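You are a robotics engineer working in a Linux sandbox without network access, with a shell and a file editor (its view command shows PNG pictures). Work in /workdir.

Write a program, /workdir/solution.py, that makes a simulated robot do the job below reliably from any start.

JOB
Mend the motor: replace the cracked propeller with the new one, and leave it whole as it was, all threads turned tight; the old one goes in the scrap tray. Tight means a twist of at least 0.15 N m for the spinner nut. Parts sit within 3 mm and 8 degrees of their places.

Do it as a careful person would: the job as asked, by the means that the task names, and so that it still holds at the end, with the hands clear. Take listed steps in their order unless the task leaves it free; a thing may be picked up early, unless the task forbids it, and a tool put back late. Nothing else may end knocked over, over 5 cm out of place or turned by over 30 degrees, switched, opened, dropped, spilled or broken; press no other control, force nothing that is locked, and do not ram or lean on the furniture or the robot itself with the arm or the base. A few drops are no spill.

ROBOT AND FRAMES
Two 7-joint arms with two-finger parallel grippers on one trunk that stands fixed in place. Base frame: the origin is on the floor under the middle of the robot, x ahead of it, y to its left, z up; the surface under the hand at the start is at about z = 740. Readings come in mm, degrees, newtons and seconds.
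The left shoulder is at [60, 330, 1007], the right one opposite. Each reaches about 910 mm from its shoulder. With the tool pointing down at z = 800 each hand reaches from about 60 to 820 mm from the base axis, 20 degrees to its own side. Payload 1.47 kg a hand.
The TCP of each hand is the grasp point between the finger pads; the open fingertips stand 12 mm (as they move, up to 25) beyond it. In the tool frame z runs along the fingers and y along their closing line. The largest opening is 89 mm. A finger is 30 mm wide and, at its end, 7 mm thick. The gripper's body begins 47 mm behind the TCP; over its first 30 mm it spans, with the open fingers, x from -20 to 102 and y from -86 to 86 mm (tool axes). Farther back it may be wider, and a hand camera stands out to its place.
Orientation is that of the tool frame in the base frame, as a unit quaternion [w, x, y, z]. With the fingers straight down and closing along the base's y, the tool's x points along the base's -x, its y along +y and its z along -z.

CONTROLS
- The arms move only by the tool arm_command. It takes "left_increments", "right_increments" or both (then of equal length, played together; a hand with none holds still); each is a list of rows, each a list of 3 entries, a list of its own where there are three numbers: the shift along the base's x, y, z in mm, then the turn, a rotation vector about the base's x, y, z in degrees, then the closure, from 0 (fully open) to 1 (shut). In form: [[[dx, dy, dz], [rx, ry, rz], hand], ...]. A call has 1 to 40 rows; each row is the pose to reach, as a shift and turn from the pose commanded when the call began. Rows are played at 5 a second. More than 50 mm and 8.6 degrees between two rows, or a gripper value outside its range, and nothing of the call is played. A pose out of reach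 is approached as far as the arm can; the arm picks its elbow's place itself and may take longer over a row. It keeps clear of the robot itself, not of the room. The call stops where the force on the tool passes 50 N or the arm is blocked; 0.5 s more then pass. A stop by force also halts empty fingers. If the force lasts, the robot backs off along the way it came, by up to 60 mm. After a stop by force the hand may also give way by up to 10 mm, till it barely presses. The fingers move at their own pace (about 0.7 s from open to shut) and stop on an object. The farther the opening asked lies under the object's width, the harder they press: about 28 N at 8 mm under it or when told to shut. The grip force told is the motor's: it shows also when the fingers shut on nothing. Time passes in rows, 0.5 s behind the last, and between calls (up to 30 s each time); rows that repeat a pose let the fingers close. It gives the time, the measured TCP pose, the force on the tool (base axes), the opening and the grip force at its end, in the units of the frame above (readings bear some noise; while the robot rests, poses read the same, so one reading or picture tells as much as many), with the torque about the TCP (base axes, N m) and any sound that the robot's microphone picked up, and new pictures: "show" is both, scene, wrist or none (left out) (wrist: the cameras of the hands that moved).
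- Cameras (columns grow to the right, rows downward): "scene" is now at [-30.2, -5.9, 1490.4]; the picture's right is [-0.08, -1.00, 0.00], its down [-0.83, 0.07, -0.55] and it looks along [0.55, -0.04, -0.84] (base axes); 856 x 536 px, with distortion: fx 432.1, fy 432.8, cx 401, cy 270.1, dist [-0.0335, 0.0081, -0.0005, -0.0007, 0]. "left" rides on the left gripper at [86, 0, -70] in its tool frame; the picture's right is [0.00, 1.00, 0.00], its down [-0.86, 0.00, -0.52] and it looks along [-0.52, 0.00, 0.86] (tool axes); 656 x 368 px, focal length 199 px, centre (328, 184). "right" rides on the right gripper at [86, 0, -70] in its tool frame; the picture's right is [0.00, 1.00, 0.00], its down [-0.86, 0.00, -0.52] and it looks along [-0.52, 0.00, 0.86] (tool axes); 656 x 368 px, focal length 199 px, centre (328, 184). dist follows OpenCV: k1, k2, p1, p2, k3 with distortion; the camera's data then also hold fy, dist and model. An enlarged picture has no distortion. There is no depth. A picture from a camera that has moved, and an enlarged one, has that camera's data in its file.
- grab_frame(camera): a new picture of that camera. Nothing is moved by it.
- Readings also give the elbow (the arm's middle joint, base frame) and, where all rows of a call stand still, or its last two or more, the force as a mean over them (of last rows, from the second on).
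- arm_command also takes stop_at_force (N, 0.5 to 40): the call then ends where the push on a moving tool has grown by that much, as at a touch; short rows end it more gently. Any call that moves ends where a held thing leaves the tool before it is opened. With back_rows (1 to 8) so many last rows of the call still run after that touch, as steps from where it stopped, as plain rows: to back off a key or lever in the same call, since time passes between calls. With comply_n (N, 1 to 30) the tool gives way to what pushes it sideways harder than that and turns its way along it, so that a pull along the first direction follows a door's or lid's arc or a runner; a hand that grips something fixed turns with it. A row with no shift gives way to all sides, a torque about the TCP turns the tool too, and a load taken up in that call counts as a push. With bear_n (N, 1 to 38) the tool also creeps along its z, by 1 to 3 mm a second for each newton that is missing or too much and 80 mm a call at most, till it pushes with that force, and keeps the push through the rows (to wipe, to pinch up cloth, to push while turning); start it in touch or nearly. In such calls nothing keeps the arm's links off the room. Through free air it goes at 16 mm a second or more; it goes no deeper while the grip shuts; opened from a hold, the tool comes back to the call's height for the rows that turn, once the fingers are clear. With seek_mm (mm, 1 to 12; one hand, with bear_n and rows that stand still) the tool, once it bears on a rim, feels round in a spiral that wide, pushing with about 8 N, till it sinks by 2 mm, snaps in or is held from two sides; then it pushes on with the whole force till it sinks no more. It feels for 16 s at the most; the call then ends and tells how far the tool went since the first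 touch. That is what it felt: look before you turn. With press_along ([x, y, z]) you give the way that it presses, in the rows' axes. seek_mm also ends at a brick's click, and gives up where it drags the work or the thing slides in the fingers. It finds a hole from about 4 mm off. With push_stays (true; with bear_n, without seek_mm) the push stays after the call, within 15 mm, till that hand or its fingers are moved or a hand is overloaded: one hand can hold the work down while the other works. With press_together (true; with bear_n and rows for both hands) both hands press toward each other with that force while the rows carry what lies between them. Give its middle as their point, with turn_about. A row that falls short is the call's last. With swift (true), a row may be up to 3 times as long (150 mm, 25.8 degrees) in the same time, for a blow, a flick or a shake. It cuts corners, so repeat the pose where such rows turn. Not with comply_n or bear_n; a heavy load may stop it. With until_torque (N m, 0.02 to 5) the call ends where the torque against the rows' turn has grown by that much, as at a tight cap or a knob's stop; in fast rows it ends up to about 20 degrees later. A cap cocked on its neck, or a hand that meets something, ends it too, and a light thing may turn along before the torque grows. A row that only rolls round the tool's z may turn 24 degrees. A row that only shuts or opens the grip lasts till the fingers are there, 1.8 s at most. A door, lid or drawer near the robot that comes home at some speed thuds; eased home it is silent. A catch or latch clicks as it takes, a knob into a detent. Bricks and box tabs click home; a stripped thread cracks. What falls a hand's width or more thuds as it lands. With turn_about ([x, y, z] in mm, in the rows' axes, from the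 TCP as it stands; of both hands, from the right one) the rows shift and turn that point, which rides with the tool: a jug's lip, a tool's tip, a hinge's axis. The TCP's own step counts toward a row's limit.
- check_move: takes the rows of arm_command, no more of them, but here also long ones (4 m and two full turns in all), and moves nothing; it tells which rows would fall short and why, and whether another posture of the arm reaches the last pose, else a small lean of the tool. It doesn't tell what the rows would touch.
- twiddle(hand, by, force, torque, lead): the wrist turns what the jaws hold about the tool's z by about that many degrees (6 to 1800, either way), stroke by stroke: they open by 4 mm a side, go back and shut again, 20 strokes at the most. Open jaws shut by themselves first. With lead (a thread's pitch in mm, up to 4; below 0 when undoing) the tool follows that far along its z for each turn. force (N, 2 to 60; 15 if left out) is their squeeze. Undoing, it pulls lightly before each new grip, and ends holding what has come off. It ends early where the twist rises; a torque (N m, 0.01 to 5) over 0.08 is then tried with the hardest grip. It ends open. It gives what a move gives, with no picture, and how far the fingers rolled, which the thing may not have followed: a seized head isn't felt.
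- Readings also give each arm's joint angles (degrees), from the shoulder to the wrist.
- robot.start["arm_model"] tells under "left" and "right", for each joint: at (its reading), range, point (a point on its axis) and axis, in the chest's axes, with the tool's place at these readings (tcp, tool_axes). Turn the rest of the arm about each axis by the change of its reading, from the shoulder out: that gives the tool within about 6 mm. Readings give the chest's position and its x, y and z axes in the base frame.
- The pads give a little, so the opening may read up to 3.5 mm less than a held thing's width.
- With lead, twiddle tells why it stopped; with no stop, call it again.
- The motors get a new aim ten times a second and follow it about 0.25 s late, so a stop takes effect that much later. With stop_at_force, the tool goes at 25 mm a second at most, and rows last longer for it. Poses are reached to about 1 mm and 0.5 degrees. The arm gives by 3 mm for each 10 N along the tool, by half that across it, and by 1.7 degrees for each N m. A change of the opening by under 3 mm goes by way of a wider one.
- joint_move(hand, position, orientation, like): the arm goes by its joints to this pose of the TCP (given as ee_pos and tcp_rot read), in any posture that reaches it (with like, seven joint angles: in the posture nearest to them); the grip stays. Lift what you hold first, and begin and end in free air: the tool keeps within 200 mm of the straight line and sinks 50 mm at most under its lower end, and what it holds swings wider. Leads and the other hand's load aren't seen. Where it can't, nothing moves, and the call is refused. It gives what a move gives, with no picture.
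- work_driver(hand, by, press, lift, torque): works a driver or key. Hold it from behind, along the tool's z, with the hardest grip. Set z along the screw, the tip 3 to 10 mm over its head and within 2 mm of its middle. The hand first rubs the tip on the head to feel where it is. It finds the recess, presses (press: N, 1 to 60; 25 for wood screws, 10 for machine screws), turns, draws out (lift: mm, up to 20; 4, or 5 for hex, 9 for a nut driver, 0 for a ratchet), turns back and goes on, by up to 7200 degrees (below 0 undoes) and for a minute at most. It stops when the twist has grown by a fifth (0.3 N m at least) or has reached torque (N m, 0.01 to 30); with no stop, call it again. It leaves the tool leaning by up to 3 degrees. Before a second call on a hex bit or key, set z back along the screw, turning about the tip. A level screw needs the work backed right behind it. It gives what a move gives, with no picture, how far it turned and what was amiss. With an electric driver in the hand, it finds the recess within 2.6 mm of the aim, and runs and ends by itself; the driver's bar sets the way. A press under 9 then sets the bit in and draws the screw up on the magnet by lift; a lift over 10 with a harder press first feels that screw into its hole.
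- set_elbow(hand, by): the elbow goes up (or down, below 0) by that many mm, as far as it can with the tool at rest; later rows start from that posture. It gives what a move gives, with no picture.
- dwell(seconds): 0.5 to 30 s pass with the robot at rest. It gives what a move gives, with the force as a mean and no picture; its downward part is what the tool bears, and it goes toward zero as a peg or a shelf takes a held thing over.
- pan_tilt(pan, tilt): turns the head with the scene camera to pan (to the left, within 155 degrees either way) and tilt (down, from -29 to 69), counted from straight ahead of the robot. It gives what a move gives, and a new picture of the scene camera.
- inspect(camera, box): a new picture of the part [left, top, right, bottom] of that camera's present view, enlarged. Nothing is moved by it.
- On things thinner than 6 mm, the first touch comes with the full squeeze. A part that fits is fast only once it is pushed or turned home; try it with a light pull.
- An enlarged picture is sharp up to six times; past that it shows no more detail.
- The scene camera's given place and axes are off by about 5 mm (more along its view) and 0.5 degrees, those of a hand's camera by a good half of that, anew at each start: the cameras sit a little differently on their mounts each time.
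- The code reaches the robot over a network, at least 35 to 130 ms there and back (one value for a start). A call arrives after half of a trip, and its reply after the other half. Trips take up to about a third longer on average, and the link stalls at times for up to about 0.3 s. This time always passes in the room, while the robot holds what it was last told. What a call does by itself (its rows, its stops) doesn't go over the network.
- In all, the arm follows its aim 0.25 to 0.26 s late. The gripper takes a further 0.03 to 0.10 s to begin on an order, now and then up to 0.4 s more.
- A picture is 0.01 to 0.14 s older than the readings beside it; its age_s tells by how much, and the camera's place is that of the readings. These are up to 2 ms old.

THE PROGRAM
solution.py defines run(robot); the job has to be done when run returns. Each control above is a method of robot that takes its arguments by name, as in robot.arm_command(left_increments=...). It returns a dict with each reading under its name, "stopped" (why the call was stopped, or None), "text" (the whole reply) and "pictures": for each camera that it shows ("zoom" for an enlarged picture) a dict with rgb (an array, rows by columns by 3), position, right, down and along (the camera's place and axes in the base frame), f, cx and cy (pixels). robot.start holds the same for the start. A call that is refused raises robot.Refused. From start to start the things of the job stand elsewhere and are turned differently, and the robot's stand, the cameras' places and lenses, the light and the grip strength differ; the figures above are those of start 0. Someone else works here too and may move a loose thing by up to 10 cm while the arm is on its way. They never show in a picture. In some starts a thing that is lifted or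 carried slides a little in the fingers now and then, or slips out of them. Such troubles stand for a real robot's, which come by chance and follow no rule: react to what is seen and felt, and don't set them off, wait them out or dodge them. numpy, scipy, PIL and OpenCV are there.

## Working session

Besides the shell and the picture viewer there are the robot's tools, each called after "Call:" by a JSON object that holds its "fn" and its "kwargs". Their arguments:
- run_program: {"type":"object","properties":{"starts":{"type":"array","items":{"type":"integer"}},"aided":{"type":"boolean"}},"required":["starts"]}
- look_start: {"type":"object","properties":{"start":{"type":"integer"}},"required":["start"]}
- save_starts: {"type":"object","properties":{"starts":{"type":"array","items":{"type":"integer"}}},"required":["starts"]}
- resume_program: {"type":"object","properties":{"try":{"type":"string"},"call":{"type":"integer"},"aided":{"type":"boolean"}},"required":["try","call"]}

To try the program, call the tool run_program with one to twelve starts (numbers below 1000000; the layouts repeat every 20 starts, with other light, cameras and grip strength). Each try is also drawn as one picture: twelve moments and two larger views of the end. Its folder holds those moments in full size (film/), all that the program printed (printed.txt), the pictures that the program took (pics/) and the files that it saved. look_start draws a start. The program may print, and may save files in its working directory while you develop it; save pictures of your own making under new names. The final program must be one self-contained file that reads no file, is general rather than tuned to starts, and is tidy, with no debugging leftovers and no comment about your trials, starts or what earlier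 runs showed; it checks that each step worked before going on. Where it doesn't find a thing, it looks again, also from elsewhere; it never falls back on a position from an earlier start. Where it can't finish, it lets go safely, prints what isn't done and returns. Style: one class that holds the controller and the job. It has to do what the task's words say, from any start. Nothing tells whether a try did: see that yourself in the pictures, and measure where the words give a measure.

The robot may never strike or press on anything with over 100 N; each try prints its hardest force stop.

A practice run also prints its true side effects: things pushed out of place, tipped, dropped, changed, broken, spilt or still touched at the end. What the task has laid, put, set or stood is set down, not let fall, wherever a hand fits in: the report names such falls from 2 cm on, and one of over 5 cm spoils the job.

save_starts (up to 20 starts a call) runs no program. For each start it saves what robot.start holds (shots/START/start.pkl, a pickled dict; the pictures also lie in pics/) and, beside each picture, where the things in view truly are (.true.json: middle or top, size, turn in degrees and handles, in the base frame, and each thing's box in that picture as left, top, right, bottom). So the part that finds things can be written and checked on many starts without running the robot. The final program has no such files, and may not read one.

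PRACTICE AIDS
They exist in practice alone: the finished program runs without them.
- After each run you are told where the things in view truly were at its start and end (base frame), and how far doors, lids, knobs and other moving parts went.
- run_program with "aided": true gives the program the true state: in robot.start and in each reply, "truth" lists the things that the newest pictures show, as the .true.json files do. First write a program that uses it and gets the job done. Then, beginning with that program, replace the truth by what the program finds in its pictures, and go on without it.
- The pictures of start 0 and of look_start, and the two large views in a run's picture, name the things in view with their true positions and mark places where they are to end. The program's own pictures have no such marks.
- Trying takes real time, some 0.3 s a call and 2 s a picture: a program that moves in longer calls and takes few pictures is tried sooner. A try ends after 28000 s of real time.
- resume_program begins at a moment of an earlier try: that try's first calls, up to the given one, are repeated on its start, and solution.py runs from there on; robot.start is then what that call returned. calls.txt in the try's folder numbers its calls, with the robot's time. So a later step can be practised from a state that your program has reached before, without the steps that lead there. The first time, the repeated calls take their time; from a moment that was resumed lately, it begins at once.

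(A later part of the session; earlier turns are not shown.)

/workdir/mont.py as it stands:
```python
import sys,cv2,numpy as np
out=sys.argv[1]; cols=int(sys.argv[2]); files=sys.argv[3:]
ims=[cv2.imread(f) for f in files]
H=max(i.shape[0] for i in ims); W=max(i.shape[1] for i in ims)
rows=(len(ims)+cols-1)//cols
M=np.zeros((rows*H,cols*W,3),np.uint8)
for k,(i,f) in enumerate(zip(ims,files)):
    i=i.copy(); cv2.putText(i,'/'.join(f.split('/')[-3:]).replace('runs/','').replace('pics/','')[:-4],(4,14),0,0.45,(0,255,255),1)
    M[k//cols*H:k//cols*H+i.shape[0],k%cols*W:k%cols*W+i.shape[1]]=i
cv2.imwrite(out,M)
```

Call:
{"fn": "run_program", "kwargs": {"starts": [4], "aided": true}}

```text
start 4: the program ran to its end; ended at 66 s after 41 calls; force stops 0; side effects: none; picture: runs/003_start4/film.png
truly, at the start (base frame, mm): new propeller middle [538.0, 166.0, 746.0], turned 159.0 degrees; spinner nut middle [515.0, -70.0, 822.0], turned -90.0 degrees; cracked propeller middle [515.0, -70.0, 800.0], turned -90.0 degrees; scrap top [485.0, -245.0, 744.0], turned -90.0 degrees; scrap tray middle [485.0, -245.0, 752.0], turned -90.0 degrees; plywood rib middle [530.0, -409.0, 763.0], turned -90.0 degrees; servo wheel middle [485.0, 300.0, 745.0], turned -90.0 degrees; plywood rib middle [530.0, -435.0, 763.0], turned -90.0 degrees; end rib middle [530.0, -461.0, 763.0], turned -90.0 degrees; gear cover middle [570.0, 285.0, 751.0], turned -90.0 degrees; plywood rib middle [530.0, -487.0, 763.0], turned -90.0 degrees
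truly, at the end (base frame, mm): new propeller middle [538.0, 166.0, 746.0], turned 159.0 degrees; spinner nut middle [515.0, -70.0, 822.0], turned -90.0 degrees; cracked propeller middle [515.0, -70.0, 800.0], turned -90.0 degrees; scrap top [485.0, -245.0, 744.0], turned -90.0 degrees; scrap tray middle [485.0, -245.0, 752.0], turned -90.0 degrees; leaflet middle [750.0, -131.0, 873.0], turned -98.0 degrees; servo wheel middle [485.0, 300.0, 745.0], turned -90.0 degrees; gear cover middle [570.0, 285.0, 751.0], turned -90.0 degrees; plywood rib middle [530.0, -409.0, 763.0], turned -90.0 degrees; plywood rib middle [530.0, -435.0, 763.0], turned -90.0 degrees; end rib middle [530.0, -461.0, 763.0], turned -90.0 degrees; plywood rib middle [530.0, -487.0, 763.0], turned -90.0 degrees; leaflet middle [764.0, 420.0, 873.0], turned -90.0 degrees
2] ypr [-90.2   0.1  -0.1] F [-0.4, 0.4, 0.3] T [0.01, 0.0, 0.02] open 17.9 0.1 j7 -61.4 stopped None
move t 53.6 pos [379.4, -101.4, 774.5] ypr [-90.    0.1  -0.1] F [-0.2, -0.3, 0.6] T [-0.02, 0.02, -0.02] open 17.9 0.1 j7 -60.0 stopped None
     ["right joints allow a turn about the tool's z of: [270.0, -120.0]"]
move t 55.4 pos [380.9, -99.2, 772.4] ypr [-90.2   0.1  -0.1] F [0.0, -0.2, 0.2] T [-0.02, -0.04, 0.01] open 0.1 18.4 j7 -60.4 stopped None
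     ["right joints allow a turn about the tool's z of: [270.0, -120.0]"]
touch 1.0 t 57.9 pos [380.9, -99.9, 764.6] ypr [-90.2   0.1  -0.1] F [-0.6, -0.2, 0.0] T [-0.01, -0.03, -0.02] open 0.1 18.1 j7 -61.6 stopped stopped in row 9 (right hand): the force on the tool changed by as much as was asked; the commanded pose now lies on the row's line, as far along as the tool got
     ["right joints allow a turn about the tool's z of: [270.0, -120.0]", "stopped in row 9 (right hand): the force on the tool changed by as much as was asked; the commanded pose now lies on the row's line, as far along as the tool got"]
dwell t 59.0 pos [380.9, -99.9, 764.6] ypr [-90.2   0.1  -0.1] F [-1.0, -1.1, -0.7] T [0.01, 0.02, -0.01] open 0.1 17.7 j7 -61.5 stopped None
move t 59.8 pos [378.6, -101.1, 773.4] ypr [-90.    0.1  -0.1] F [0.0, 1.0, 0.3] T [-0.01, 0.01, 0.0] open 0.1 17.7 j7 -60.0 stopped None
     ["right joints allow a turn about the tool's z of: [270.0, -120.0]"]
move t 61.2 pos [380.2, -100.7, 904.5] ypr [-90.1  -0.2   0.3] F [0.4, 0.0, 1.0] T [-0.02, -0.02, -0.04] open 53.4 0.0 j7 -49.9 stopped None
     ["right joints allow a turn about the tool's z of: [230.0, -130.0]"]
move t 62.6 pos [515.0, -70.7, 883.9] ypr [-89.7   0.1  -0.1] F [-0.1, 0.0, -0.1] T [0.0, 0.0, 0.02] open 53.4 0.1 j7 -67.9 stopped None
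     ["right joints allow a turn about the tool's z of: [270.0, -110.0]"]
  fine t 63.6 pos [515.0, -69.6, 880.3] ypr [-90.3   0.   -0. ] F [0.3, 0.8, -0.2] T [-0.02, -0.02, 0.01] open 53.4 0.0 j7 -67.3 stopped None
     ["right joints allow a turn about the tool's z of: [270.0, -110.0]"]
  fine t 64.6 pos [515.3, -68.4, 881.6] ypr [-89.8   0.   -0. ] F [0.6, 0.2, -1.2] T [-0.04, 0.01, 0.0] open 53.4 0.0 j7 -67.7 stopped None
     ["right joints allow a turn about the tool's z of: [270.0, -110.0]"]
  fine t 65.6 pos [514.9, -69.6, 881.3] ypr [-89.8   0.   -0. ] F [0.4, -0.8, 0.5] T [0.03, 0.02, -0.03] open 53.4 0.0 j7 -67.8 stopped None
     ["right joints allow a turn about the tool's z of: [270.0, -110.0]"]
```

```bash
cd /workdir; cat $(ls -d runs/* | tail -1)/printed.txt | grep -v "joints allow"
```

```text
move t 1.6 pos [380.7, 299.5, 1034.5] ypr [ 0.   0.  -0.1] F [0.5, -0.4, -0.1] T [0.05, -0.03, 0.01] open 89.2 0.1 j7 -154.6 stopped None
move t 4.6 pos [379.7, -101.7, 899.8] ypr [-90.   -0.2  -0. ] F [-0.1, -0.1, -0.2] T [0.0, 0.06, -0.02] open 88.9 0.1 j7 -48.8 stopped None
dwell t 6.2 pos [379.7, -101.7, 899.7] ypr [-90.   -0.2  -0. ] F [-0.9, 0.2, 0.3] T [-0.01, 0.01, -0.02] open 88.9 0.1 j7 -48.8 stopped None
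move t 7.5 pos [379.2, -99.7, 801.0] ypr [-90.   -0.1  -0.1] F [-0.8, 0.3, -0.7] T [0.01, -0.02, 0.0] open 88.9 0.1 j7 -56.6 stopped None
dwell t 9.1 pos [379.1, -99.8, 801.1] ypr [-90.   -0.2  -0. ] F [0.5, 0.4, 0.7] T [-0.02, 0.02, -0.02] open 88.9 0.1 j7 -56.6 stopped None
  fine t 10.1 pos [380.5, -100.1, 799.9] ypr [-90.    0.2   0.1] F [0.6, 0.3, 0.2] T [0.01, 0.02, 0.03] open 88.9 0.1 j7 -57.7 stopped None
  fine t 11.1 pos [380.4, -100.2, 799.9] ypr [-90.    0.2   0.1] F [-1.0, -0.3, -0.4] T [0.01, -0.01, -0.01] open 88.9 0.1 j7 -57.7 stopped None
  fine t 12.1 pos [379.4, -98.8, 800.0] ypr [-90.   -0.2  -0. ] F [-0.6, 0.6, -0.9] T [-0.04, -0.02, 0.05] open 88.9 0.0 j7 -56.7 stopped None
move t 13.9 pos [379.9, -98.5, 772.1] ypr [-90.2   0.1  -0.2] F [0.6, 0.1, -0.3] T [-0.05, 0.0, -0.02] open 88.9 0.1 j7 -60.7 stopped None
touch 0.0 t 19.0 pos [381.8, -99.6, 752.2] ypr [-90.2   0.   -0.2] F [0.0, -0.5, 0.0] T [0.01, -0.01, -0.01] open 88.9 0.1 j7 -64.1 stopped stopped in row 23 (right hand): the force on the tool changed by as much as was asked; the commanded pose now lies on the row's line, as far along as the tool got
dwell t 20.1 pos [381.1, -100.2, 752.2] ypr [-90.2   0.1  -0.2] F [-0.3, 0.1, 0.0] T [-0.03, -0.04, 0.0] open 88.9 0.1 j7 -64.0 stopped None
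move t 21.1 pos [378.9, -101.7, 776.1] ypr [-90.    0.1  -0.2] F [1.1, 0.2, 0.7] T [0.01, -0.01, 0.0] open 88.9 0.1 j7 -60.1 stopped None
move t 22.9 pos [380.4, -99.6, 772.5] ypr [-90.2   0.1  -0.2] F [0.2, 0.9, 0.8] T [-0.01, -0.01, 0.02] open 62.0 0.1 j7 -60.7 stopped None
touch 0.3 t 26.3 pos [380.1, -98.9, 760.6] ypr [-90.2   0.1  -0.1] F [-0.4, -1.3, 1.3] T [-0.02, -0.05, -0.03] open 62.0 0.7 j7 -62.3 stopped stopped in row 14 (right hand): the force on the tool changed by as much as was asked; the commanded pose now lies on the row's line, as far along as the tool got
dwell t 27.4 pos [380.1, -98.8, 760.6] ypr [-90.2   0.   -0.2] F [-0.1, 0.3, 0.6] T [-0.02, -0.01, -0.01] open 62.0 0.0 j7 -62.2 stopped None
move t 28.2 pos [380.4, -100.4, 775.3] ypr [-90.2   0.1  -0.1] F [-0.6, -0.1, 0.7] T [-0.02, -0.04, -0.01] open 62.0 0.1 j7 -60.2 stopped None
move t 30.0 pos [379.9, -99.9, 772.4] ypr [-90.1  -0.    0.3] F [0.3, -0.4, -0.3] T [0.01, 0.02, 0.02] open 44.8 0.0 j7 -61.2 stopped None
touch 0.5 t 32.8 pos [379.8, -100.3, 763.7] ypr [-90.2  -0.    0.3] F [-0.2, 1.3, 0.5] T [-0.03, 0.01, 0.03] open 44.8 0.0 j7 -62.6 stopped stopped in row 11 (right hand): the force on the tool changed by as much as was asked; the commanded pose now lies on the row's line, as far along as the tool got
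dwell t 33.9 pos [379.8, -100.4, 763.7] ypr [-90.2  -0.    0.5] F [-0.5, -0.2, 0.5] T [0.02, -0.02, 0.03] open 44.8 0.0 j7 -62.6 stopped None
move t 34.7 pos [380.0, -99.8, 774.9] ypr [-90.2  -0.1   0.4] F [0.2, 0.1, 0.4] T [-0.01, 0.01, -0.01] open 44.8 0.1 j7 -60.8 stopped None
move t 36.5 pos [379.9, -99.9, 771.8] ypr [-89.7   0.1  -0.1] F [0.6, 0.4, 0.0] T [0.01, 0.01, 0.01] open 35.9 0.1 j7 -61.0 stopped None
touch 0.6 t 39.1 pos [380.3, -100.0, 764.5] ypr [-89.7  -0.   -0.2] F [0.7, 1.2, 1.2] T [-0.02, -0.01, -0.01] open 35.9 0.1 j7 -62.1 stopped stopped in row 10 (right hand): the force on the tool changed by as much as was asked; the commanded pose now lies on the row's line, as far along as the tool got
dwell t 40.2 pos [380.3, -100.0, 764.5] ypr [-89.7  -0.   -0.2] F [-0.1, -0.3, 0.5] T [-0.02, 0.01, 0.03] open 35.9 0.0 j7 -62.1 stopped None
move t 41.0 pos [379.2, -101.1, 774.2] ypr [-89.7  -0.   -0.2] F [0.3, -0.2, 0.1] T [0.0, -0.01, 0.01] open 35.9 0.1 j7 -60.6 stopped None
move t 42.8 pos [379.6, -99.7, 771.8] ypr [-90.2   0.1  -0.1] F [-0.2, 0.1, -0.3] T [0.0, -0.02, 0.0] open 26.9 0.0 j7 -60.4 stopped None
touch 0.7 t 45.4 pos [380.9, -98.5, 765.1] ypr [-90.2   0.1  -0.1] F [-0.5, -0.5, 0.0] T [-0.02, 0.0, 0.01] open 26.9 0.1 j7 -61.4 stopped stopped in row 10 (right hand): the force on the tool changed by as much as was asked; the commanded pose now lies on the row's line, as far along as the tool got
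dwell t 46.5 pos [381.0, -98.4, 765.1] ypr [-90.2   0.1  -0.1] F [-0.3, -0.8, 0.6] T [0.01, 0.01, 0.01] open 26.9 0.0 j7 -61.5 stopped None
move t 47.3 pos [379.0, -99.9, 774.4] ypr [-90.2   0.1  -0.1] F [0.1, -0.2, 0.2] T [-0.01, 0.0, 0.01] open 26.9 0.0 j7 -59.9 stopped None
move t 49.1 pos [380.3, -100.1, 772.4] ypr [-90.2   0.1  -0.1] F [0.0, 0.4, -0.5] T [-0.01, -0.03, 0.0] open 17.9 0.0 j7 -60.4 stopped None
touch 0.8 t 51.7 pos [380.4, -100.3, 765.2] ypr [-90.2   0.1  -0.1] F [0.5, 0.4, 1.0] T [0.02, 0.0, 0.02] open 17.9 0.0 j7 -61.5 stopped stopped in row 10 (right hand): the force on the tool changed by as much as was asked; the commanded pose now lies on the row's line, as far along as the tool got
dwell t 52.8 pos [380.6, -99.3, 765.2] ypr [-90.2   0.1  -0.1] F [-0.4, 0.4, 0.3] T [0.01, 0.0, 0.02] open 17.9 0.1 j7 -61.4 stopped None
move t 53.6 pos [379.4, -101.4, 774.5] ypr [-90.    0.1  -0.1] F [-0.2, -0.3, 0.6] T [-0.02, 0.02, -0.02] open 17.9 0.1 j7 -60.0 stopped None
move t 55.4 pos [380.9, -99.2, 772.4] ypr [-90.2   0.1  -0.1] F [0.0, -0.2, 0.2] T [-0.02, -0.04, 0.01] open 0.1 18.4 j7 -60.4 stopped None
touch 1.0 t 57.9 pos [380.9, -99.9, 764.6] ypr [-90.2   0.1  -0.1] F [-0.6, -0.2, 0.0] T [-0.01, -0.03, -0.02] open 0.1 18.1 j7 -61.6 stopped stopped in row 9 (right hand): the force on the tool changed by as much as was asked; the commanded pose now lies on the row's line, as far along as the tool got
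dwell t 59.0 pos [380.9, -99.9, 764.6] ypr [-90.2   0.1  -0.1] F [-1.0, -1.1, -0.7] T [0.01, 0.02, -0.01] open 0.1 17.7 j7 -61.5 stopped None
move t 59.8 pos [378.6, -101.1, 773.4] ypr [-90.    0.1  -0.1] F [0.0, 1.0, 0.3] T [-0.01, 0.01, 0.0] open 0.1 17.7 j7 -60.0 stopped None
move t 61.2 pos [380.2, -100.7, 904.5] ypr [-90.1  -0.2   0.3] F [0.4, 0.0, 1.0] T [-0.02, -0.02, -0.04] open 53.4 0.0 j7 -49.9 stopped None
move t 62.6 pos [515.0, -70.7, 883.9] ypr [-89.7   0.1  -0.1] F [-0.1, 0.0, -0.1] T [0.0, 0.0, 0.02] open 53.4 0.1 j7 -67.9 stopped None
  fine t 63.6 pos [515.0, -69.6, 880.3] ypr [-90.3   0.   -0. ] F [0.3, 0.8, -0.2] T [-0.02, -0.02, 0.01] open 53.4 0.0 j7 -67.3 stopped None
  fine t 64.6 pos [515.3, -68.4, 881.6] ypr [-89.8   0.   -0. ] F [0.6, 0.2, -1.2] T [-0.04, 0.01, 0.0] open 53.4 0.0 j7 -67.7 stopped None
  fine t 65.6 pos [514.9, -69.6, 881.3] ypr [-89.8   0.   -0. ] F [0.4, -0.8, 0.5] T [0.03, 0.02, -0.03] open 53.4 0.0 j7 -67.8 stopped None
```

```bash
cd /workdir; cat > dev_base.py <<'EOF'
import numpy as np, cv2, pickle
from scipy.spatial.transform import Rotation as Rot

DOWN = np.array([[-1.,0,0],[0,1,0],[0,0,-1]])
LOG=open('log.txt','w')
def log(*a): print(*a,file=LOG,flush=True)
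def qR(q): return Rot.from_quat([q[1],q[2],q[3],q[0]]).as_matrix()
def down(yaw, pitch=0):
    return Rot.from_euler('z',yaw,degrees=True).as_matrix() @ Rot.from_euler('y',pitch,degrees=True).as_matrix() @ DOWN
def clo(w): return float(np.clip(1-w/89.3,0,1))
class B:
    def __init__(s, robot, grip=None):
        s.r=robot; s.last=dict(robot.start); s.n=0
        s.grip={h:(1. if robot.start[h+'_gripper_force']>5 else clo(robot.start[h+'_opening'])) for h in ('left','right')}
        s.truth={}
        s.note(robot.start)
        s.cmd={}
        for h in ('left','right'): s.sync(h)
    def sync(s,h): s.cmd[h]=(s.pos(h),s.rot(h))
    def note(s,rep):
        s.last.update(rep)
        for o in rep.get('truth') or []: s.truth[o['name']]=o
        return rep
    def tr(s,*names):
        s.grab('scene')
        for n in names:
            o=s.truth.get(n); log('   TRUTH',n,o and (o['centre'],o['yaw'],o['tilt']))
    def pos(s,h): return np.array(s.last[h+'_ee_pos'],float)
    def rot(s,h): return qR(s.last[h+'_tcp_rot'])
    def say(s,tag,h,rep):
        R=s.rot(h); e=Rot.from_matrix(R@DOWN.T).as_euler('ZYX',degrees=True)
        log(tag,h[0],rep.get('t'),rep.get(h+'_ee_pos'),e.round(1),'F',rep.get(h+'_wrist_force'),'T',rep.get(h+'_torque'),'o',rep.get(h+'_opening'),rep.get(h+'_gripper_force'),'j7',rep.get(h+'_joint angles',[0]*7)[6], 'STOP' if rep.get('stopped') else '')
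        ex=[l for l in rep['text'].split('\n') if l and not l.startswith(('left_','right_','t:','chest','head pan','truth')) and 'joints allow' not in l]
        if ex: log('    ',[e[:500] for e in ex])
    def call(s,name,h,**kw):
        rep=s.note(getattr(s.r,name)(**kw)); s.say(name,h,rep)
        if name!='dwell': s.sync(h)
        return rep
    def move(s,h,p=None,R=None,g=None,step=40,ang=8,hold=0,tag='move',**kw):
        p0,R0=s.cmd[h]
        p=p0 if p is None else np.array(p,float); R=R0 if R is None else R
        d=p-p0
        w=Rot.from_matrix(R@R0.T).as_rotvec(degrees=True)
        if g is not None: s.grip[h]=g
        n=int(max(1,np.ceil(np.linalg.norm(d)/step),np.ceil(np.linalg.norm(w)/ang)))
        rows=[[list(map(float,d*i/n)),list(map(float,w*i/n)),float(s.grip[h])] for i in range(1,n+1)]
        rows+= [rows[-1]]*hold
        rep=s.note(s.r.arm_command(**{h+'_increments':rows},**kw))
        s.say(tag,h,rep)
        s.cmd[h]=(p,R)
        if 'bear_n' in kw or 'comply_n' in kw: s.sync(h)
        elif rep['stopped']:
            t=np.clip((s.pos(h)-p0)@d/(d@d),0,1) if d@d>1e-6 else np.clip(Rot.from_matrix(s.rot(h)@R0.T).as_rotvec(degrees=True)@w/max(w@w,1e-9),0,1)
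            s.cmd[h]=(p0+t*d,Rot.from_rotvec(w*t,degrees=True).as_matrix()@R0)
        return rep
    def descend(s,h,p,R,drops=(20,10,4,0),**kw):
        p=np.array(p,float); off=np.zeros(3)
        for dz in drops:
            s.move(h,p+[0,0,dz]+off,R,tag='  desc',**kw)
            off=off+(p+[0,0,dz]-s.pos(h))
    def save(s,name,pic):
        pickle.dump(pic,open(name+'.pkl','wb'))
        cv2.imwrite(name+'.png',pic['rgb'][:,:,::-1])
    def grab(s,c,name=None):
        rep=s.note(s.r.grab_frame(camera=c)); p=rep['pictures'][c]
        if c!='scene': p['tcp']=s.pos(c); p['R']=s.rot(c)
        if name: s.save(name,p)
        return p
    def zoom(s,c,box,name=None):
        rep=s.note(s.r.inspect(camera=c,box=[int(b) for b in box])); p=rep['pictures']['zoom']
        if c!='scene': p['tcp']=s.pos(c); p['R']=s.rot(c)
        if name: s.save(name,p)
        return p
    def zat(s,c,X,half,name=None):
        if c=='scene': p=s.r.start['pictures']['scene'] if 'scene' in s.r.start.get('pictures',{}) else s.grab('scene'); asp=536/856
        else:
            R=s.rot(c); asp=368/656
            p=dict(position=s.pos(c)+R@[86,0,-70],right=R@[0,1,0],down=R@[-.856,0,-.5165],along=R@[-.5165,0,.856],f=199,cx=328,cy=184)
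        u=proj(p,X); w=max(half*p['f']/((np.asarray(X)-p['position'])@p['along']),20)
        W,H=(856,536) if c=='scene' else (656,368)
        return s.zoom(c,[max(0,u[0]-w),max(0,u[1]-w*asp),min(W,u[0]+w),min(H,u[1]+w*asp)],name)
def proj(p,X):
    d=np.asarray(X,float)-p['position']
    z=d@p['along']
    return np.stack([p['cx']+p['f']*(d@p['right'])/z,p['cy']+p.get('fy',p['f'])*(d@p['down'])/z],-1)
EOF
cat > exp3.py <<'EOF'
def run(robot):
    b=B(robot)
    nut=np.array(b.truth['spinner nut']['centre']); new=np.array(b.truth['new propeller']['centre'])
    h='right'
    b.move('left',[380,300,1034])
    P=np.array([nut[0],nut[1],833.5])
    b.move(h,P+[0,0,80],down(-90),g=clo(45))
    b.descend(h,P,down(-90),drops=(40,20,8,0))
    b.zat(h,nut,50,'a')
    b.move(h,g=clo(20),hold=4,tag='grip')
    b.zat(h,nut,50,'b')
    for k in range(6):
        rep=b.call('twiddle',h,hand=h,by=-360,lead=-1.0,force=25,torque=0.5)
        b.tr('spinner nut','cracked propeller')
        b.zat(h,nut,50,'c%d'%k)
        if b.last[h+'_gripper_force']>5: break
EOF
cat dev_base.py exp3.py > solution.py
cat > last.sh <<'EOF'
#!/bin/bash
cat $(ls -d /workdir/runs/* | tail -1)/log.txt
EOF
chmod +x last.sh
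```

```text
(no output)
```

Call:
{"fn": "run_program", "kwargs": {"starts": [4], "aided": true}}

```text
start 4: the program ran to its end; ended at 220 s after 27 calls; force stops 0; side effects: none; picture: runs/004_start4/film.png
truly, at the start (base frame, mm): new propeller middle [538.0, 166.0, 746.0], turned 159.0 degrees; spinner nut middle [515.0, -70.0, 822.0], turned -90.0 degrees; cracked propeller middle [515.0, -70.0, 800.0], turned -90.0 degrees; scrap top [485.0, -245.0, 744.0], turned -90.0 degrees; scrap tray middle [485.0, -245.0, 752.0], turned -90.0 degrees; plywood rib middle [530.0, -409.0, 763.0], turned -90.0 degrees; servo wheel middle [485.0, 300.0, 745.0], turned -90.0 degrees; plywood rib middle [530.0, -435.0, 763.0], turned -90.0 degrees; end rib middle [530.0, -461.0, 763.0], turned -90.0 degrees; gear cover middle [570.0, 285.0, 751.0], turned -90.0 degrees; plywood rib middle [530.0, -487.0, 763.0], turned -90.0 degrees
truly, at the end (base frame, mm): new propeller middle [538.0, 166.0, 746.0], turned 159.0 degrees; spinner nut middle [515.0, -70.0, 828.0], turned -158.0 degrees; cracked propeller middle [515.0, -70.0, 800.0], turned -90.0 degrees; scrap top [485.0, -245.0, 744.0], turned -90.0 degrees; scrap tray middle [485.0, -245.0, 752.0], turned -90.0 degrees; leaflet middle [750.0, -131.0, 873.0], turned -98.0 degrees; servo wheel middle [485.0, 300.0, 745.0], turned -90.0 degrees; gear cover middle [570.0, 285.0, 751.0], turned -90.0 degrees; plywood rib middle [530.0, -409.0, 763.0], turned -90.0 degrees; plywood rib middle [530.0, -435.0, 763.0], turned -90.0 degrees; end rib middle [530.0, -461.0, 763.0], turned -90.0 degrees; plywood rib middle [530.0, -487.0, 763.0], turned -90.0 degrees; leaflet middle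 [764.0, 420.0, 873.0], turned -90.0 degrees; plywood rib middle [530.0, -513.0, 763.0], turned -90.0 degrees
```

```bash
cd /workdir; ./last.sh
```

```text
move l 1.6 [380.4, 300.0, 1034.5] [ 0.   0.  -0.2] F [0.3, -0.7, 0.2] T [0.04, 0.02, 0.01] o 89.2 0.2 j7 -154.6 
move r 4.6 [515.0, -72.3, 913.5] [-90.3  -0.1   0.1] F [0.8, -0.6, 0.7] T [0.0, 0.04, 0.01] o 44.8 0.0 j7 -71.3 
  desc r 5.4 [515.0, -73.5, 872.4] [-90.2   0.    0.2] F [0.8, -0.4, -0.3] T [-0.02, -0.03, 0.0] o 44.8 0.1 j7 -73.8 
  desc r 6.2 [515.3, -69.5, 854.0] [-90.2   0.    0.2] F [0.5, 0.3, 0.7] T [-0.01, 0.02, -0.02] o 44.8 0.1 j7 -74.6 
  desc r 7.0 [514.5, -70.4, 841.9] [-90.2   0.    0.2] F [-0.2, 0.0, 0.3] T [0.0, 0.01, 0.03] o 44.8 0.0 j7 -75.3 
  desc r 7.9 [515.5, -68.8, 834.1] [-90.2   0.    0.2] F [0.5, 0.7, 0.8] T [0.02, 0.03, -0.02] o 44.8 0.0 j7 -75.7 
grip r 10.0 [515.1, -68.6, 834.0] [-90.2   0.    0.2] F [-0.6, 0.3, 0.6] T [0.0, -0.03, 0.02] o 25.7 20.7 j7 -75.7 
twiddle r 44.2 [515.0, -70.0, 834.8] [-89.9   0.2  -0.2] F [-0.1, -0.7, -0.4] T [0.03, 0.0, -0.01] o 39.3 0.0 j7 -65.4 
     ['fingers rolled: -360.0', 'strokes: 4']
   TRUTH spinner nut ([515.0, -70.0, 823.0], -161.0, 0)
   TRUTH cracked propeller ([515.0, -70.0, 800.0], -90.0, 0)
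twiddle r 78.2 [515.1, -70.4, 835.8] [-89.5   0.4  -0.2] F [-1.1, 0.3, -0.6] T [0.0, 0.01, -0.02] o 37.7 0.1 j7 -60.9 
     ['fingers rolled: -360.0', 'strokes: 4']
   TRUTH spinner nut ([515.0, -70.0, 824.0], -160.0, 0)
   TRUTH cracked propeller ([515.0, -70.0, 800.0], -90.0, 0)
twiddle r 112.2 [515.2, -70.1, 837.1] [-89.4   0.6  -0.6] F [0.4, -0.6, -0.1] T [0.01, -0.01, 0.0] o 37.7 0.1 j7 -58.5 
     ['fingers rolled: -360.0', 'strokes: 4']
   TRUTH spinner nut ([515.0, -70.0, 825.0], -159.0, 0)
   TRUTH cracked propeller ([515.0, -70.0, 800.0], -90.0, 0)
twiddle r 147.9 [515.5, -69.4, 837.9] [-89.4   0.6  -0.9] F [0.0, 0.9, 1.5] T [0.01, 0.01, 0.02] o 37.7 0.0 j7 -55.1 
     ['fingers rolled: -360.0', 'strokes: 4']
   TRUTH spinner nut ([515.0, -70.0, 826.0], -159.0, 0)
   TRUTH cracked propeller ([515.0, -70.0, 800.0], -90.0, 0)
twiddle r 184.0 [516.7, -70.8, 839.2] [-89.5   0.7  -1.7] F [0.1, 0.6, 0.0] T [-0.02, 0.01, 0.0] o 37.7 0.0 j7 -55.4 
     ['fingers rolled: -360.0', 'strokes: 4']
   TRUTH spinner nut ([515.0, -70.0, 827.0], -159.0, 0)
   TRUTH cracked propeller ([515.0, -70.0, 800.0], -90.0, 0)
twiddle r 219.6 [515.8, -69.8, 840.1] [-88.9   0.7  -2.1] F [0.2, -0.2, 0.3] T [0.01, 0.03, 0.01] o 37.7 0.1 j7 -55.6 
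     ['fingers rolled: -360.0', 'strokes: 4']
   TRUTH spinner nut ([515.0, -70.0, 828.0], -158.0, 0)
   TRUTH cracked propeller ([515.0, -70.0, 800.0], -90.0, 0)
```

```bash
cd /workdir; cat > exp4.py <<'EOF'
def run(robot):
    b=B(robot)
    h='right'
    nut=np.array([515.,-70,822])
    for k in range(6):
        z=b.pos(h)[2]
        b.move(h,[515,-70,z],down(-90),hold=1)
        rep=b.call('twiddle',h,hand=h,by=-720,lead=-1.0,force=25)
        b.tr('spinner nut','cracked propeller')
        if b.last[h+'_gripper_force']>5: break
    b.zat(h,nut,50,'a')
    b.grip[h]=1
    b.move(h,b.pos(h)+[0,0,20],step=4)
    b.tr('spinner nut','cracked propeller')
    b.zat(h,nut,50,'b')
    b.zat('scene',nut,80,'s')
    b.move(h,[400,-330,950],step=25)
    b.tr('spinner nut','cracked propeller')
    b.zat('scene',nut-[0,0,20],60,'s2')
    h='left'
    b.move(h,[515,-70,880],down(90),g=clo(40))
    b.zat(h,nut-[0,0,20],50,'c')
EOF
cat dev_base.py exp4.py > solution.py
```

```text
(no output)
```

Call:
{"fn": "resume_program", "kwargs": {"try": "004_start4", "call": 27, "aided": true}}

```text
start 4: the program ran to its end; ended at 239 s after 15 calls; force stops 0; side effects: th nut is still touched; picture: runs/005_start4/film.png
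truly, at the start (base frame, mm): new propeller middle [538.0, 166.0, 746.0], turned 159.0 degrees; spinner nut middle [515.0, -70.0, 822.0], turned -90.0 degrees; cracked propeller middle [515.0, -70.0, 800.0], turned -90.0 degrees; scrap top [485.0, -245.0, 744.0], turned -90.0 degrees; scrap tray middle [485.0, -245.0, 752.0], turned -90.0 degrees; plywood rib middle [530.0, -409.0, 763.0], turned -90.0 degrees; servo wheel middle [485.0, 300.0, 745.0], turned -90.0 degrees; plywood rib middle [530.0, -435.0, 763.0], turned -90.0 degrees; end rib middle [530.0, -461.0, 763.0], turned -90.0 degrees; gear cover middle [570.0, 285.0, 751.0], turned -90.0 degrees; plywood rib middle [530.0, -487.0, 763.0], turned -90.0 degrees
truly, at the end (base frame, mm): new propeller middle [538.0, 166.0, 746.0], turned 159.0 degrees; spinner nut middle [398.0, -334.0, 935.0], turned -30.0 degrees; cracked propeller middle [515.0, -70.0, 800.0], turned -90.0 degrees; scrap top [485.0, -245.0, 744.0], turned -90.0 degrees; scrap tray middle [485.0, -245.0, 752.0], turned -90.0 degrees; plywood rib middle [530.0, -409.0, 763.0], turned -90.0 degrees; leaflet middle [750.0, -131.0, 873.0], turned -98.0 degrees; plywood rib middle [530.0, -435.0, 763.0], turned -90.0 degrees; end rib middle [530.0, -461.0, 763.0], turned -90.0 degrees; plywood rib middle [530.0, -487.0, 763.0], turned -90.0 degrees; plywood rib middle [530.0, -513.0, 763.0], turned -90.0 degrees; plywood rib middle [530.0, -539.0, 763.0], turned -90.0 degrees; end rib middle [530.0, -565.0, 763.0], turned -90.0 degrees; plywood rib middle [530.0, -591.0, 763.0], turned -90.0 degrees; gear cover middle [570.0, 285.0, 751.0], turned -90.0 degrees; servo wheel middle [485.0, 300.0, 745.0], turned -90.0 degrees
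```

```bash
cd /workdir; ./last.sh; R=$(ls -d runs/* | tail -1); python3 mont.py tmp/a.png 2 runs/004_start4/b.png $R/b.png $R/c.png $R/s2.png
```

```text
move r 221.4 [513.9, -70.4, 840.7] [-90.1   0.2  -0.2] F [0.2, -0.4, -0.2] T [0.01, -0.01, 0.03] o 38.0 0.0 j7 -53.4 
twiddle r 229.5 [516.3, -69.7, 846.7] [39.9 -0.1 -0. ] F [0.8, -0.3, 0.2] T [0.03, -0.02, 0.01] o 25.4 21.9 j7 -174.6 STOP
     ['fingers rolled: -130.0', 'strokes: 2', 'stopped: it has come off its thread and is still held']
   TRUTH spinner nut ([516.0, -70.0, 833.0], -30.0, 0)
   TRUTH cracked propeller ([515.0, -70.0, 800.0], -90.0, 0)
move r 231.4 [516.2, -69.7, 866.9] [39.9 -0.1 -0. ] F [0.2, 0.0, -0.5] T [-0.01, 0.02, -0.02] o 25.4 22.3 j7 -175.1 
   TRUTH spinner nut ([516.0, -70.0, 853.0], -30.0, 0)
   TRUTH cracked propeller ([515.0, -70.0, 800.0], -90.0, 0)
move r 234.9 [399.0, -333.1, 948.5] [39.9 -0.1 -0. ] F [0.4, 0.5, 0.5] T [0.02, 0.03, 0.02] o 25.4 21.5 j7 -175.3 
   TRUTH spinner nut ([398.0, -334.0, 935.0], -30.0, 0)
   TRUTH cracked propeller ([515.0, -70.0, 800.0], -90.0, 0)
move l 238.4 [518.1, -69.3, 880.9] [90.  -0.2  0.3] F [-0.2, 0.3, 0.1] T [-0.01, 0.04, 0.0] o 39.6 0.0 j7 -56.6 
```

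View /workdir/tmp/a.png

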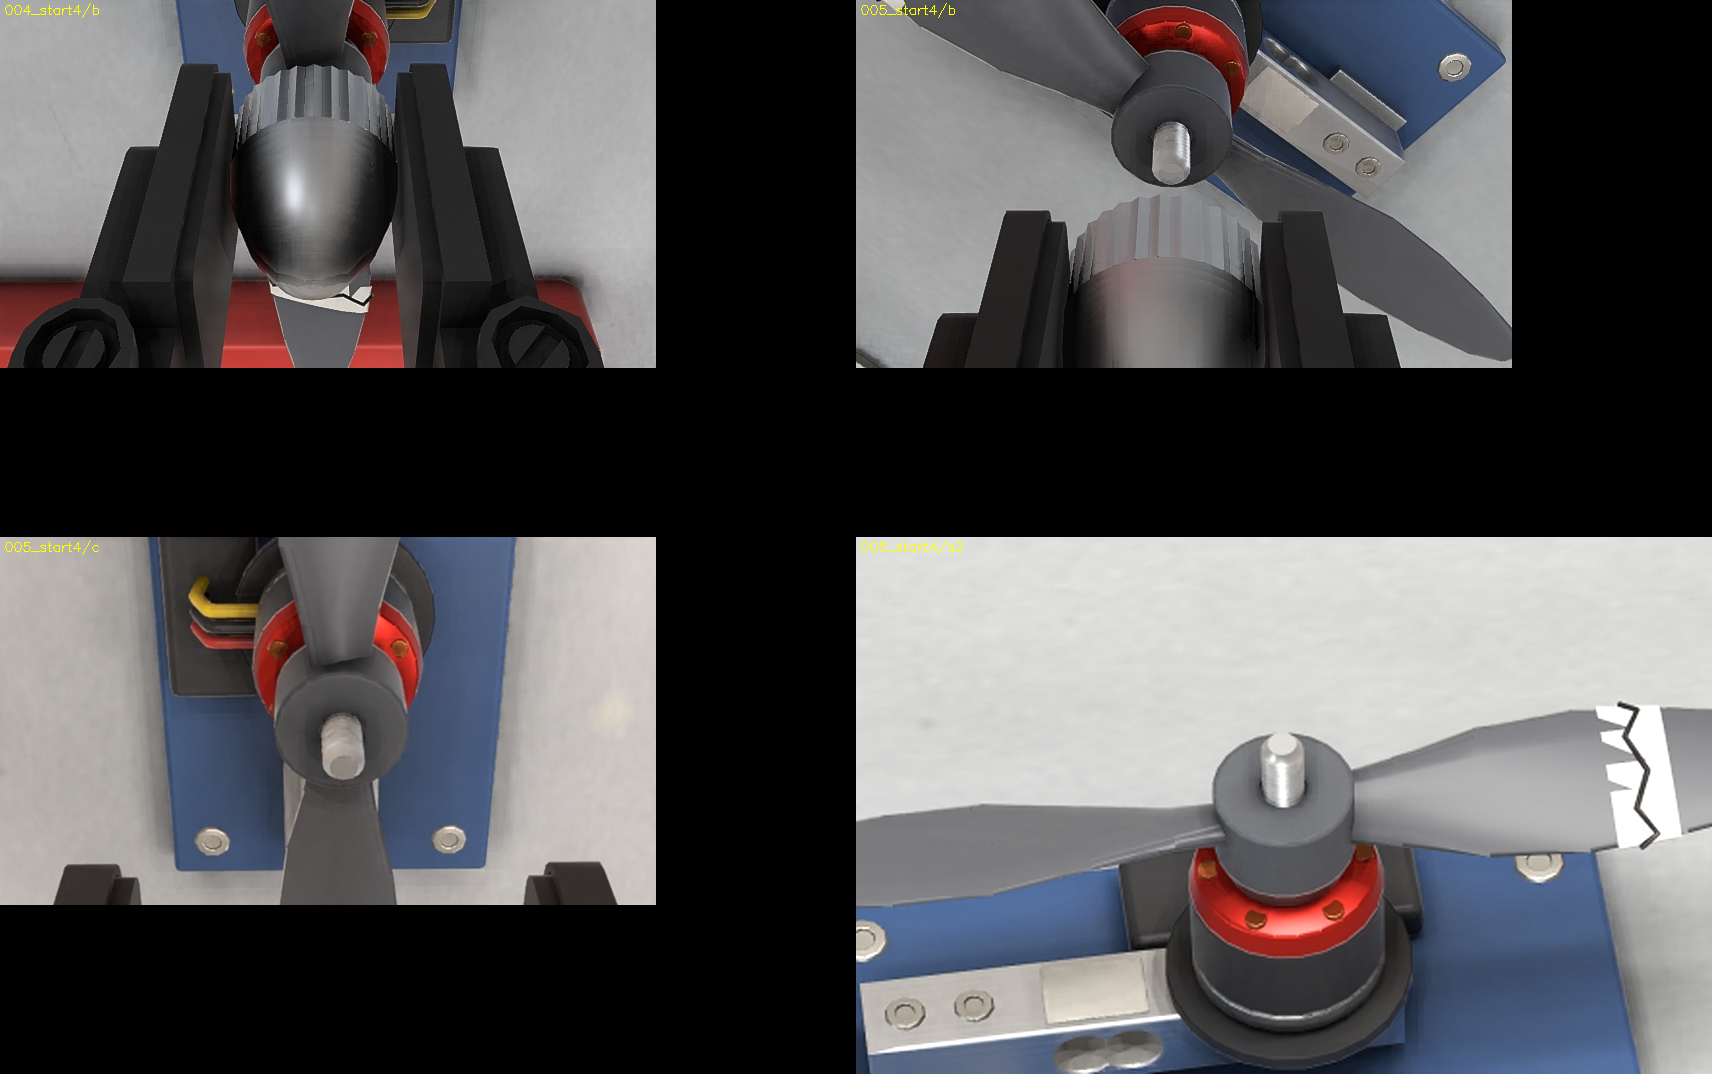

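```bash
cd /workdir; tail -3 runs/005_start4/calls.txt; cat > exp5.py <<'EOF'
def run(robot):
    b=B(robot)
    M=np.array([515.,-70,800])
    b.move('right',[330,-480,950],step=30)
    h='left'
    b.move(h,[515,-70,870],down(90),g=clo(36))
    b.descend(h,[515,-70,821],down(90),drops=(25,12,5,0),hold=1)
    b.move(h,g=clo(10),hold=4,tag='grip')
    b.zat(h,M,40,'a')
    b.move(h,b.cmd[h][0]+[0,0,30],step=3,tag='lift')
    b.tr('cracked propeller')
    b.zat(h,M+[0,0,15],50,'b')
    b.move(h,[485,-245,860],down(0),step=25)
    b.grab(h,'t')
    b.move(h,[485,-245,790],down(0),step=25)
    b.move(h,[485,-245,765],step=2,stop_at_force=3,tag='touch')
    b.move(h,g=clo(34),hold=4,tag='open')
    b.move(h,[485,-245,880])
    b.tr('cracked propeller')
    b.move(h,[515,-70,870],down(90),g=clo(89))
    b.zat(h,M,40,'c')
    b.zat('scene',M,50,'s')
    N=np.array([538.,166,746])
    b.move(h,[538,166,860],down(159),g=clo(36))
    b.descend(h,[538,166,767],down(159),drops=(25,12,5,0),hold=1)
    b.move(h,g=clo(10),hold=4,tag='grip')
    b.zat(h,N,40,'d')
    b.move(h,[538,166,860],step=20)
    b.tr('new propeller')
    b.move(h,[515,-70,870],down(90),step=25)
    b.tr('new propeller')
EOF
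cat dev_base.py exp5.py > solution.py
```

```text
40 235.3 s inspect
41 238.4 s arm_command
42 238.5 s inspect
```

Call:
{"fn": "resume_program", "kwargs": {"try": "005_start4", "call": 42, "aided": true}}

```text
start 4: the program ran to its end; ended at 278 s after 33 calls; force stops 0; side effects: th nut is still touched; picture: runs/006_start4/film.png
truly, at the start (base frame, mm): new propeller middle [538.0, 166.0, 746.0], turned 159.0 degrees; spinner nut middle [515.0, -70.0, 822.0], turned -90.0 degrees; cracked propeller middle [515.0, -70.0, 800.0], turned -90.0 degrees; scrap top [485.0, -245.0, 744.0], turned -90.0 degrees; scrap tray middle [485.0, -245.0, 752.0], turned -90.0 degrees; plywood rib middle [530.0, -409.0, 763.0], turned -90.0 degrees; servo wheel middle [485.0, 300.0, 745.0], turned -90.0 degrees; plywood rib middle [530.0, -435.0, 763.0], turned -90.0 degrees; end rib middle [530.0, -461.0, 763.0], turned -90.0 degrees; gear cover middle [570.0, 285.0, 751.0], turned -90.0 degrees; plywood rib middle [530.0, -487.0, 763.0], turned -90.0 degrees
truly, at the end (base frame, mm): new propeller middle [451.0, 177.0, 746.0], turned 155.0 degrees; spinner nut middle [330.0, -478.0, 939.0], turned -30.0 degrees; cracked propeller middle [483.0, -246.0, 750.0], turned 180.0 degrees; scrap top [485.0, -245.0, 744.0], turned -90.0 degrees; scrap tray middle [485.0, -245.0, 752.0], turned -90.0 degrees; leaflet middle [750.0, -131.0, 873.0], turned -98.0 degrees; plywood rib middle [530.0, -487.0, 763.0], turned -90.0 degrees; end rib middle [530.0, -461.0, 763.0], turned -90.0 degrees; plywood rib middle [530.0, -513.0, 763.0], turned -90.0 degrees; plywood rib middle [530.0, -435.0, 763.0], turned -90.0 degrees; plywood rib middle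 [530.0, -539.0, 763.0], turned -90.0 degrees; plywood rib middle [530.0, -409.0, 763.0], turned -90.0 degrees; end rib middle [530.0, -565.0, 763.0], turned -90.0 degrees; plywood rib middle [530.0, -591.0, 763.0], turned -90.0 degrees; gear cover middle [570.0, 285.0, 751.0], turned -90.0 degrees; servo wheel middle [485.0, 300.0, 745.0], turned -90.0 degrees
```

```bash
cd /workdir; ./last.sh | grep -v desc; R=$(ls -d runs/* | tail -1); tail -1 $R/calls.txt; python3 mont.py tmp/a.png 2 $R/a.png $R/b.png $R/c.png $R/d.png $R/t.png $R/s.png
```

```text
move r 240.4 [330.1, -477.2, 952.5] [39.9 -0.1 -0. ] F [-0.7, 0.5, 0.1] T [-0.06, 0.0, 0.01] o 25.8 21.7 j7 -175.2 
move l 241.7 [513.8, -70.4, 869.4] [90.2  0.2 -0.3] F [0.8, -0.3, 0.4] T [0.03, -0.02, 0.01] o 35.4 0.0 j7 -56.2 
grip l 247.5 [514.2, -70.4, 820.8] [90.1  0.2 -0.4] F [2.2, -0.8, -0.3] T [0.03, -0.04, -0.01] o 20.1 21.6 j7 -56.9 
lift l 250.2 [513.7, -70.7, 851.3] [90.2  0.2 -0.3] F [-0.1, -0.2, 0.4] T [-0.05, 0.01, -0.02] o 20.1 21.5 j7 -56.1 
   TRUTH cracked propeller ([514.0, -70.0, 831.0], -90.0, 0)
move l 253.7 [482.4, -244.1, 860.0] [ 0.5  0.  -0.2] F [0.1, -0.7, 0.2] T [0.0, -0.01, -0.04] o 20.1 21.7 j7 -125.9 
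move l 255.2 [483.8, -244.0, 790.6] [-0.1 -0.  -0.2] F [-0.2, 0.9, -0.6] T [-0.02, -0.02, -0.01] o 20.1 21.8 j7 -126.3 
touch l 258.3 [482.3, -245.5, 771.0] [-0.1 -0.  -0.2] F [-0.4, -0.6, 0.8] T [0.01, 0.02, 0.0] o 20.1 21.5 j7 -126.0 STOP
     ["stopped in row 13 (left hand): the force on the tool changed by as much as was asked; the commanded pose now lies on the row's line, as far along as the tool got"]
open l 260.1 [482.3, -245.5, 771.0] [-0.1 -0.  -0.2] F [-1.3, -0.4, -0.2] T [0.01, -0.01, 0.02] o 33.9 0.1 j7 -126.0 
move l 261.5 [483.6, -246.3, 879.3] [-0.1 -0.1 -0.3] F [0.5, -0.9, 0.3] T [0.02, 0.01, 0.03] o 33.9 0.0 j7 -126.0 
   TRUTH cracked propeller ([483.0, -246.0, 750.0], 180.0, 0)
move l 264.6 [510.9, -69.1, 868.7] [90.4  0.  -0.3] F [1.2, 0.4, -0.1] T [-0.01, 0.0, 0.0] o 88.8 0.1 j7 -53.9 
move l 267.6 [533.5, 166.2, 857.5] [ 1.593e+02 -1.000e-01 -5.000e-01] F [-0.6, 0.1, -0.1] T [0.0, -0.02, -0.01] o 35.6 0.1 j7 -10.1 
grip l 273.8 [538.2, 167.3, 767.6] [159.3   0.   -0.5] F [0.3, 0.1, 0.4] T [0.05, 0.04, -0.02] o 9.2 0.0 j7 -16.4 
move l 275.6 [535.2, 166.2, 858.5] [159.3   0.   -0.5] F [0.3, -0.5, 0.0] T [0.03, -0.02, 0.02] o 9.2 0.1 j7 -10.2 
   TRUTH new propeller ([451.0, 177.0, 746.0], 155.0, 0)
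move l 278.3 [515.9, -71.0, 868.9] [90.3 -0.3 -0.2] F [0.4, 0.1, -0.7] T [-0.01, 0.01, -0.02] o 9.2 0.0 j7 -53.9 
   TRUTH new propeller ([451.0, 177.0, 746.0], 155.0, 0)
75 278.4 s grab_frame
```

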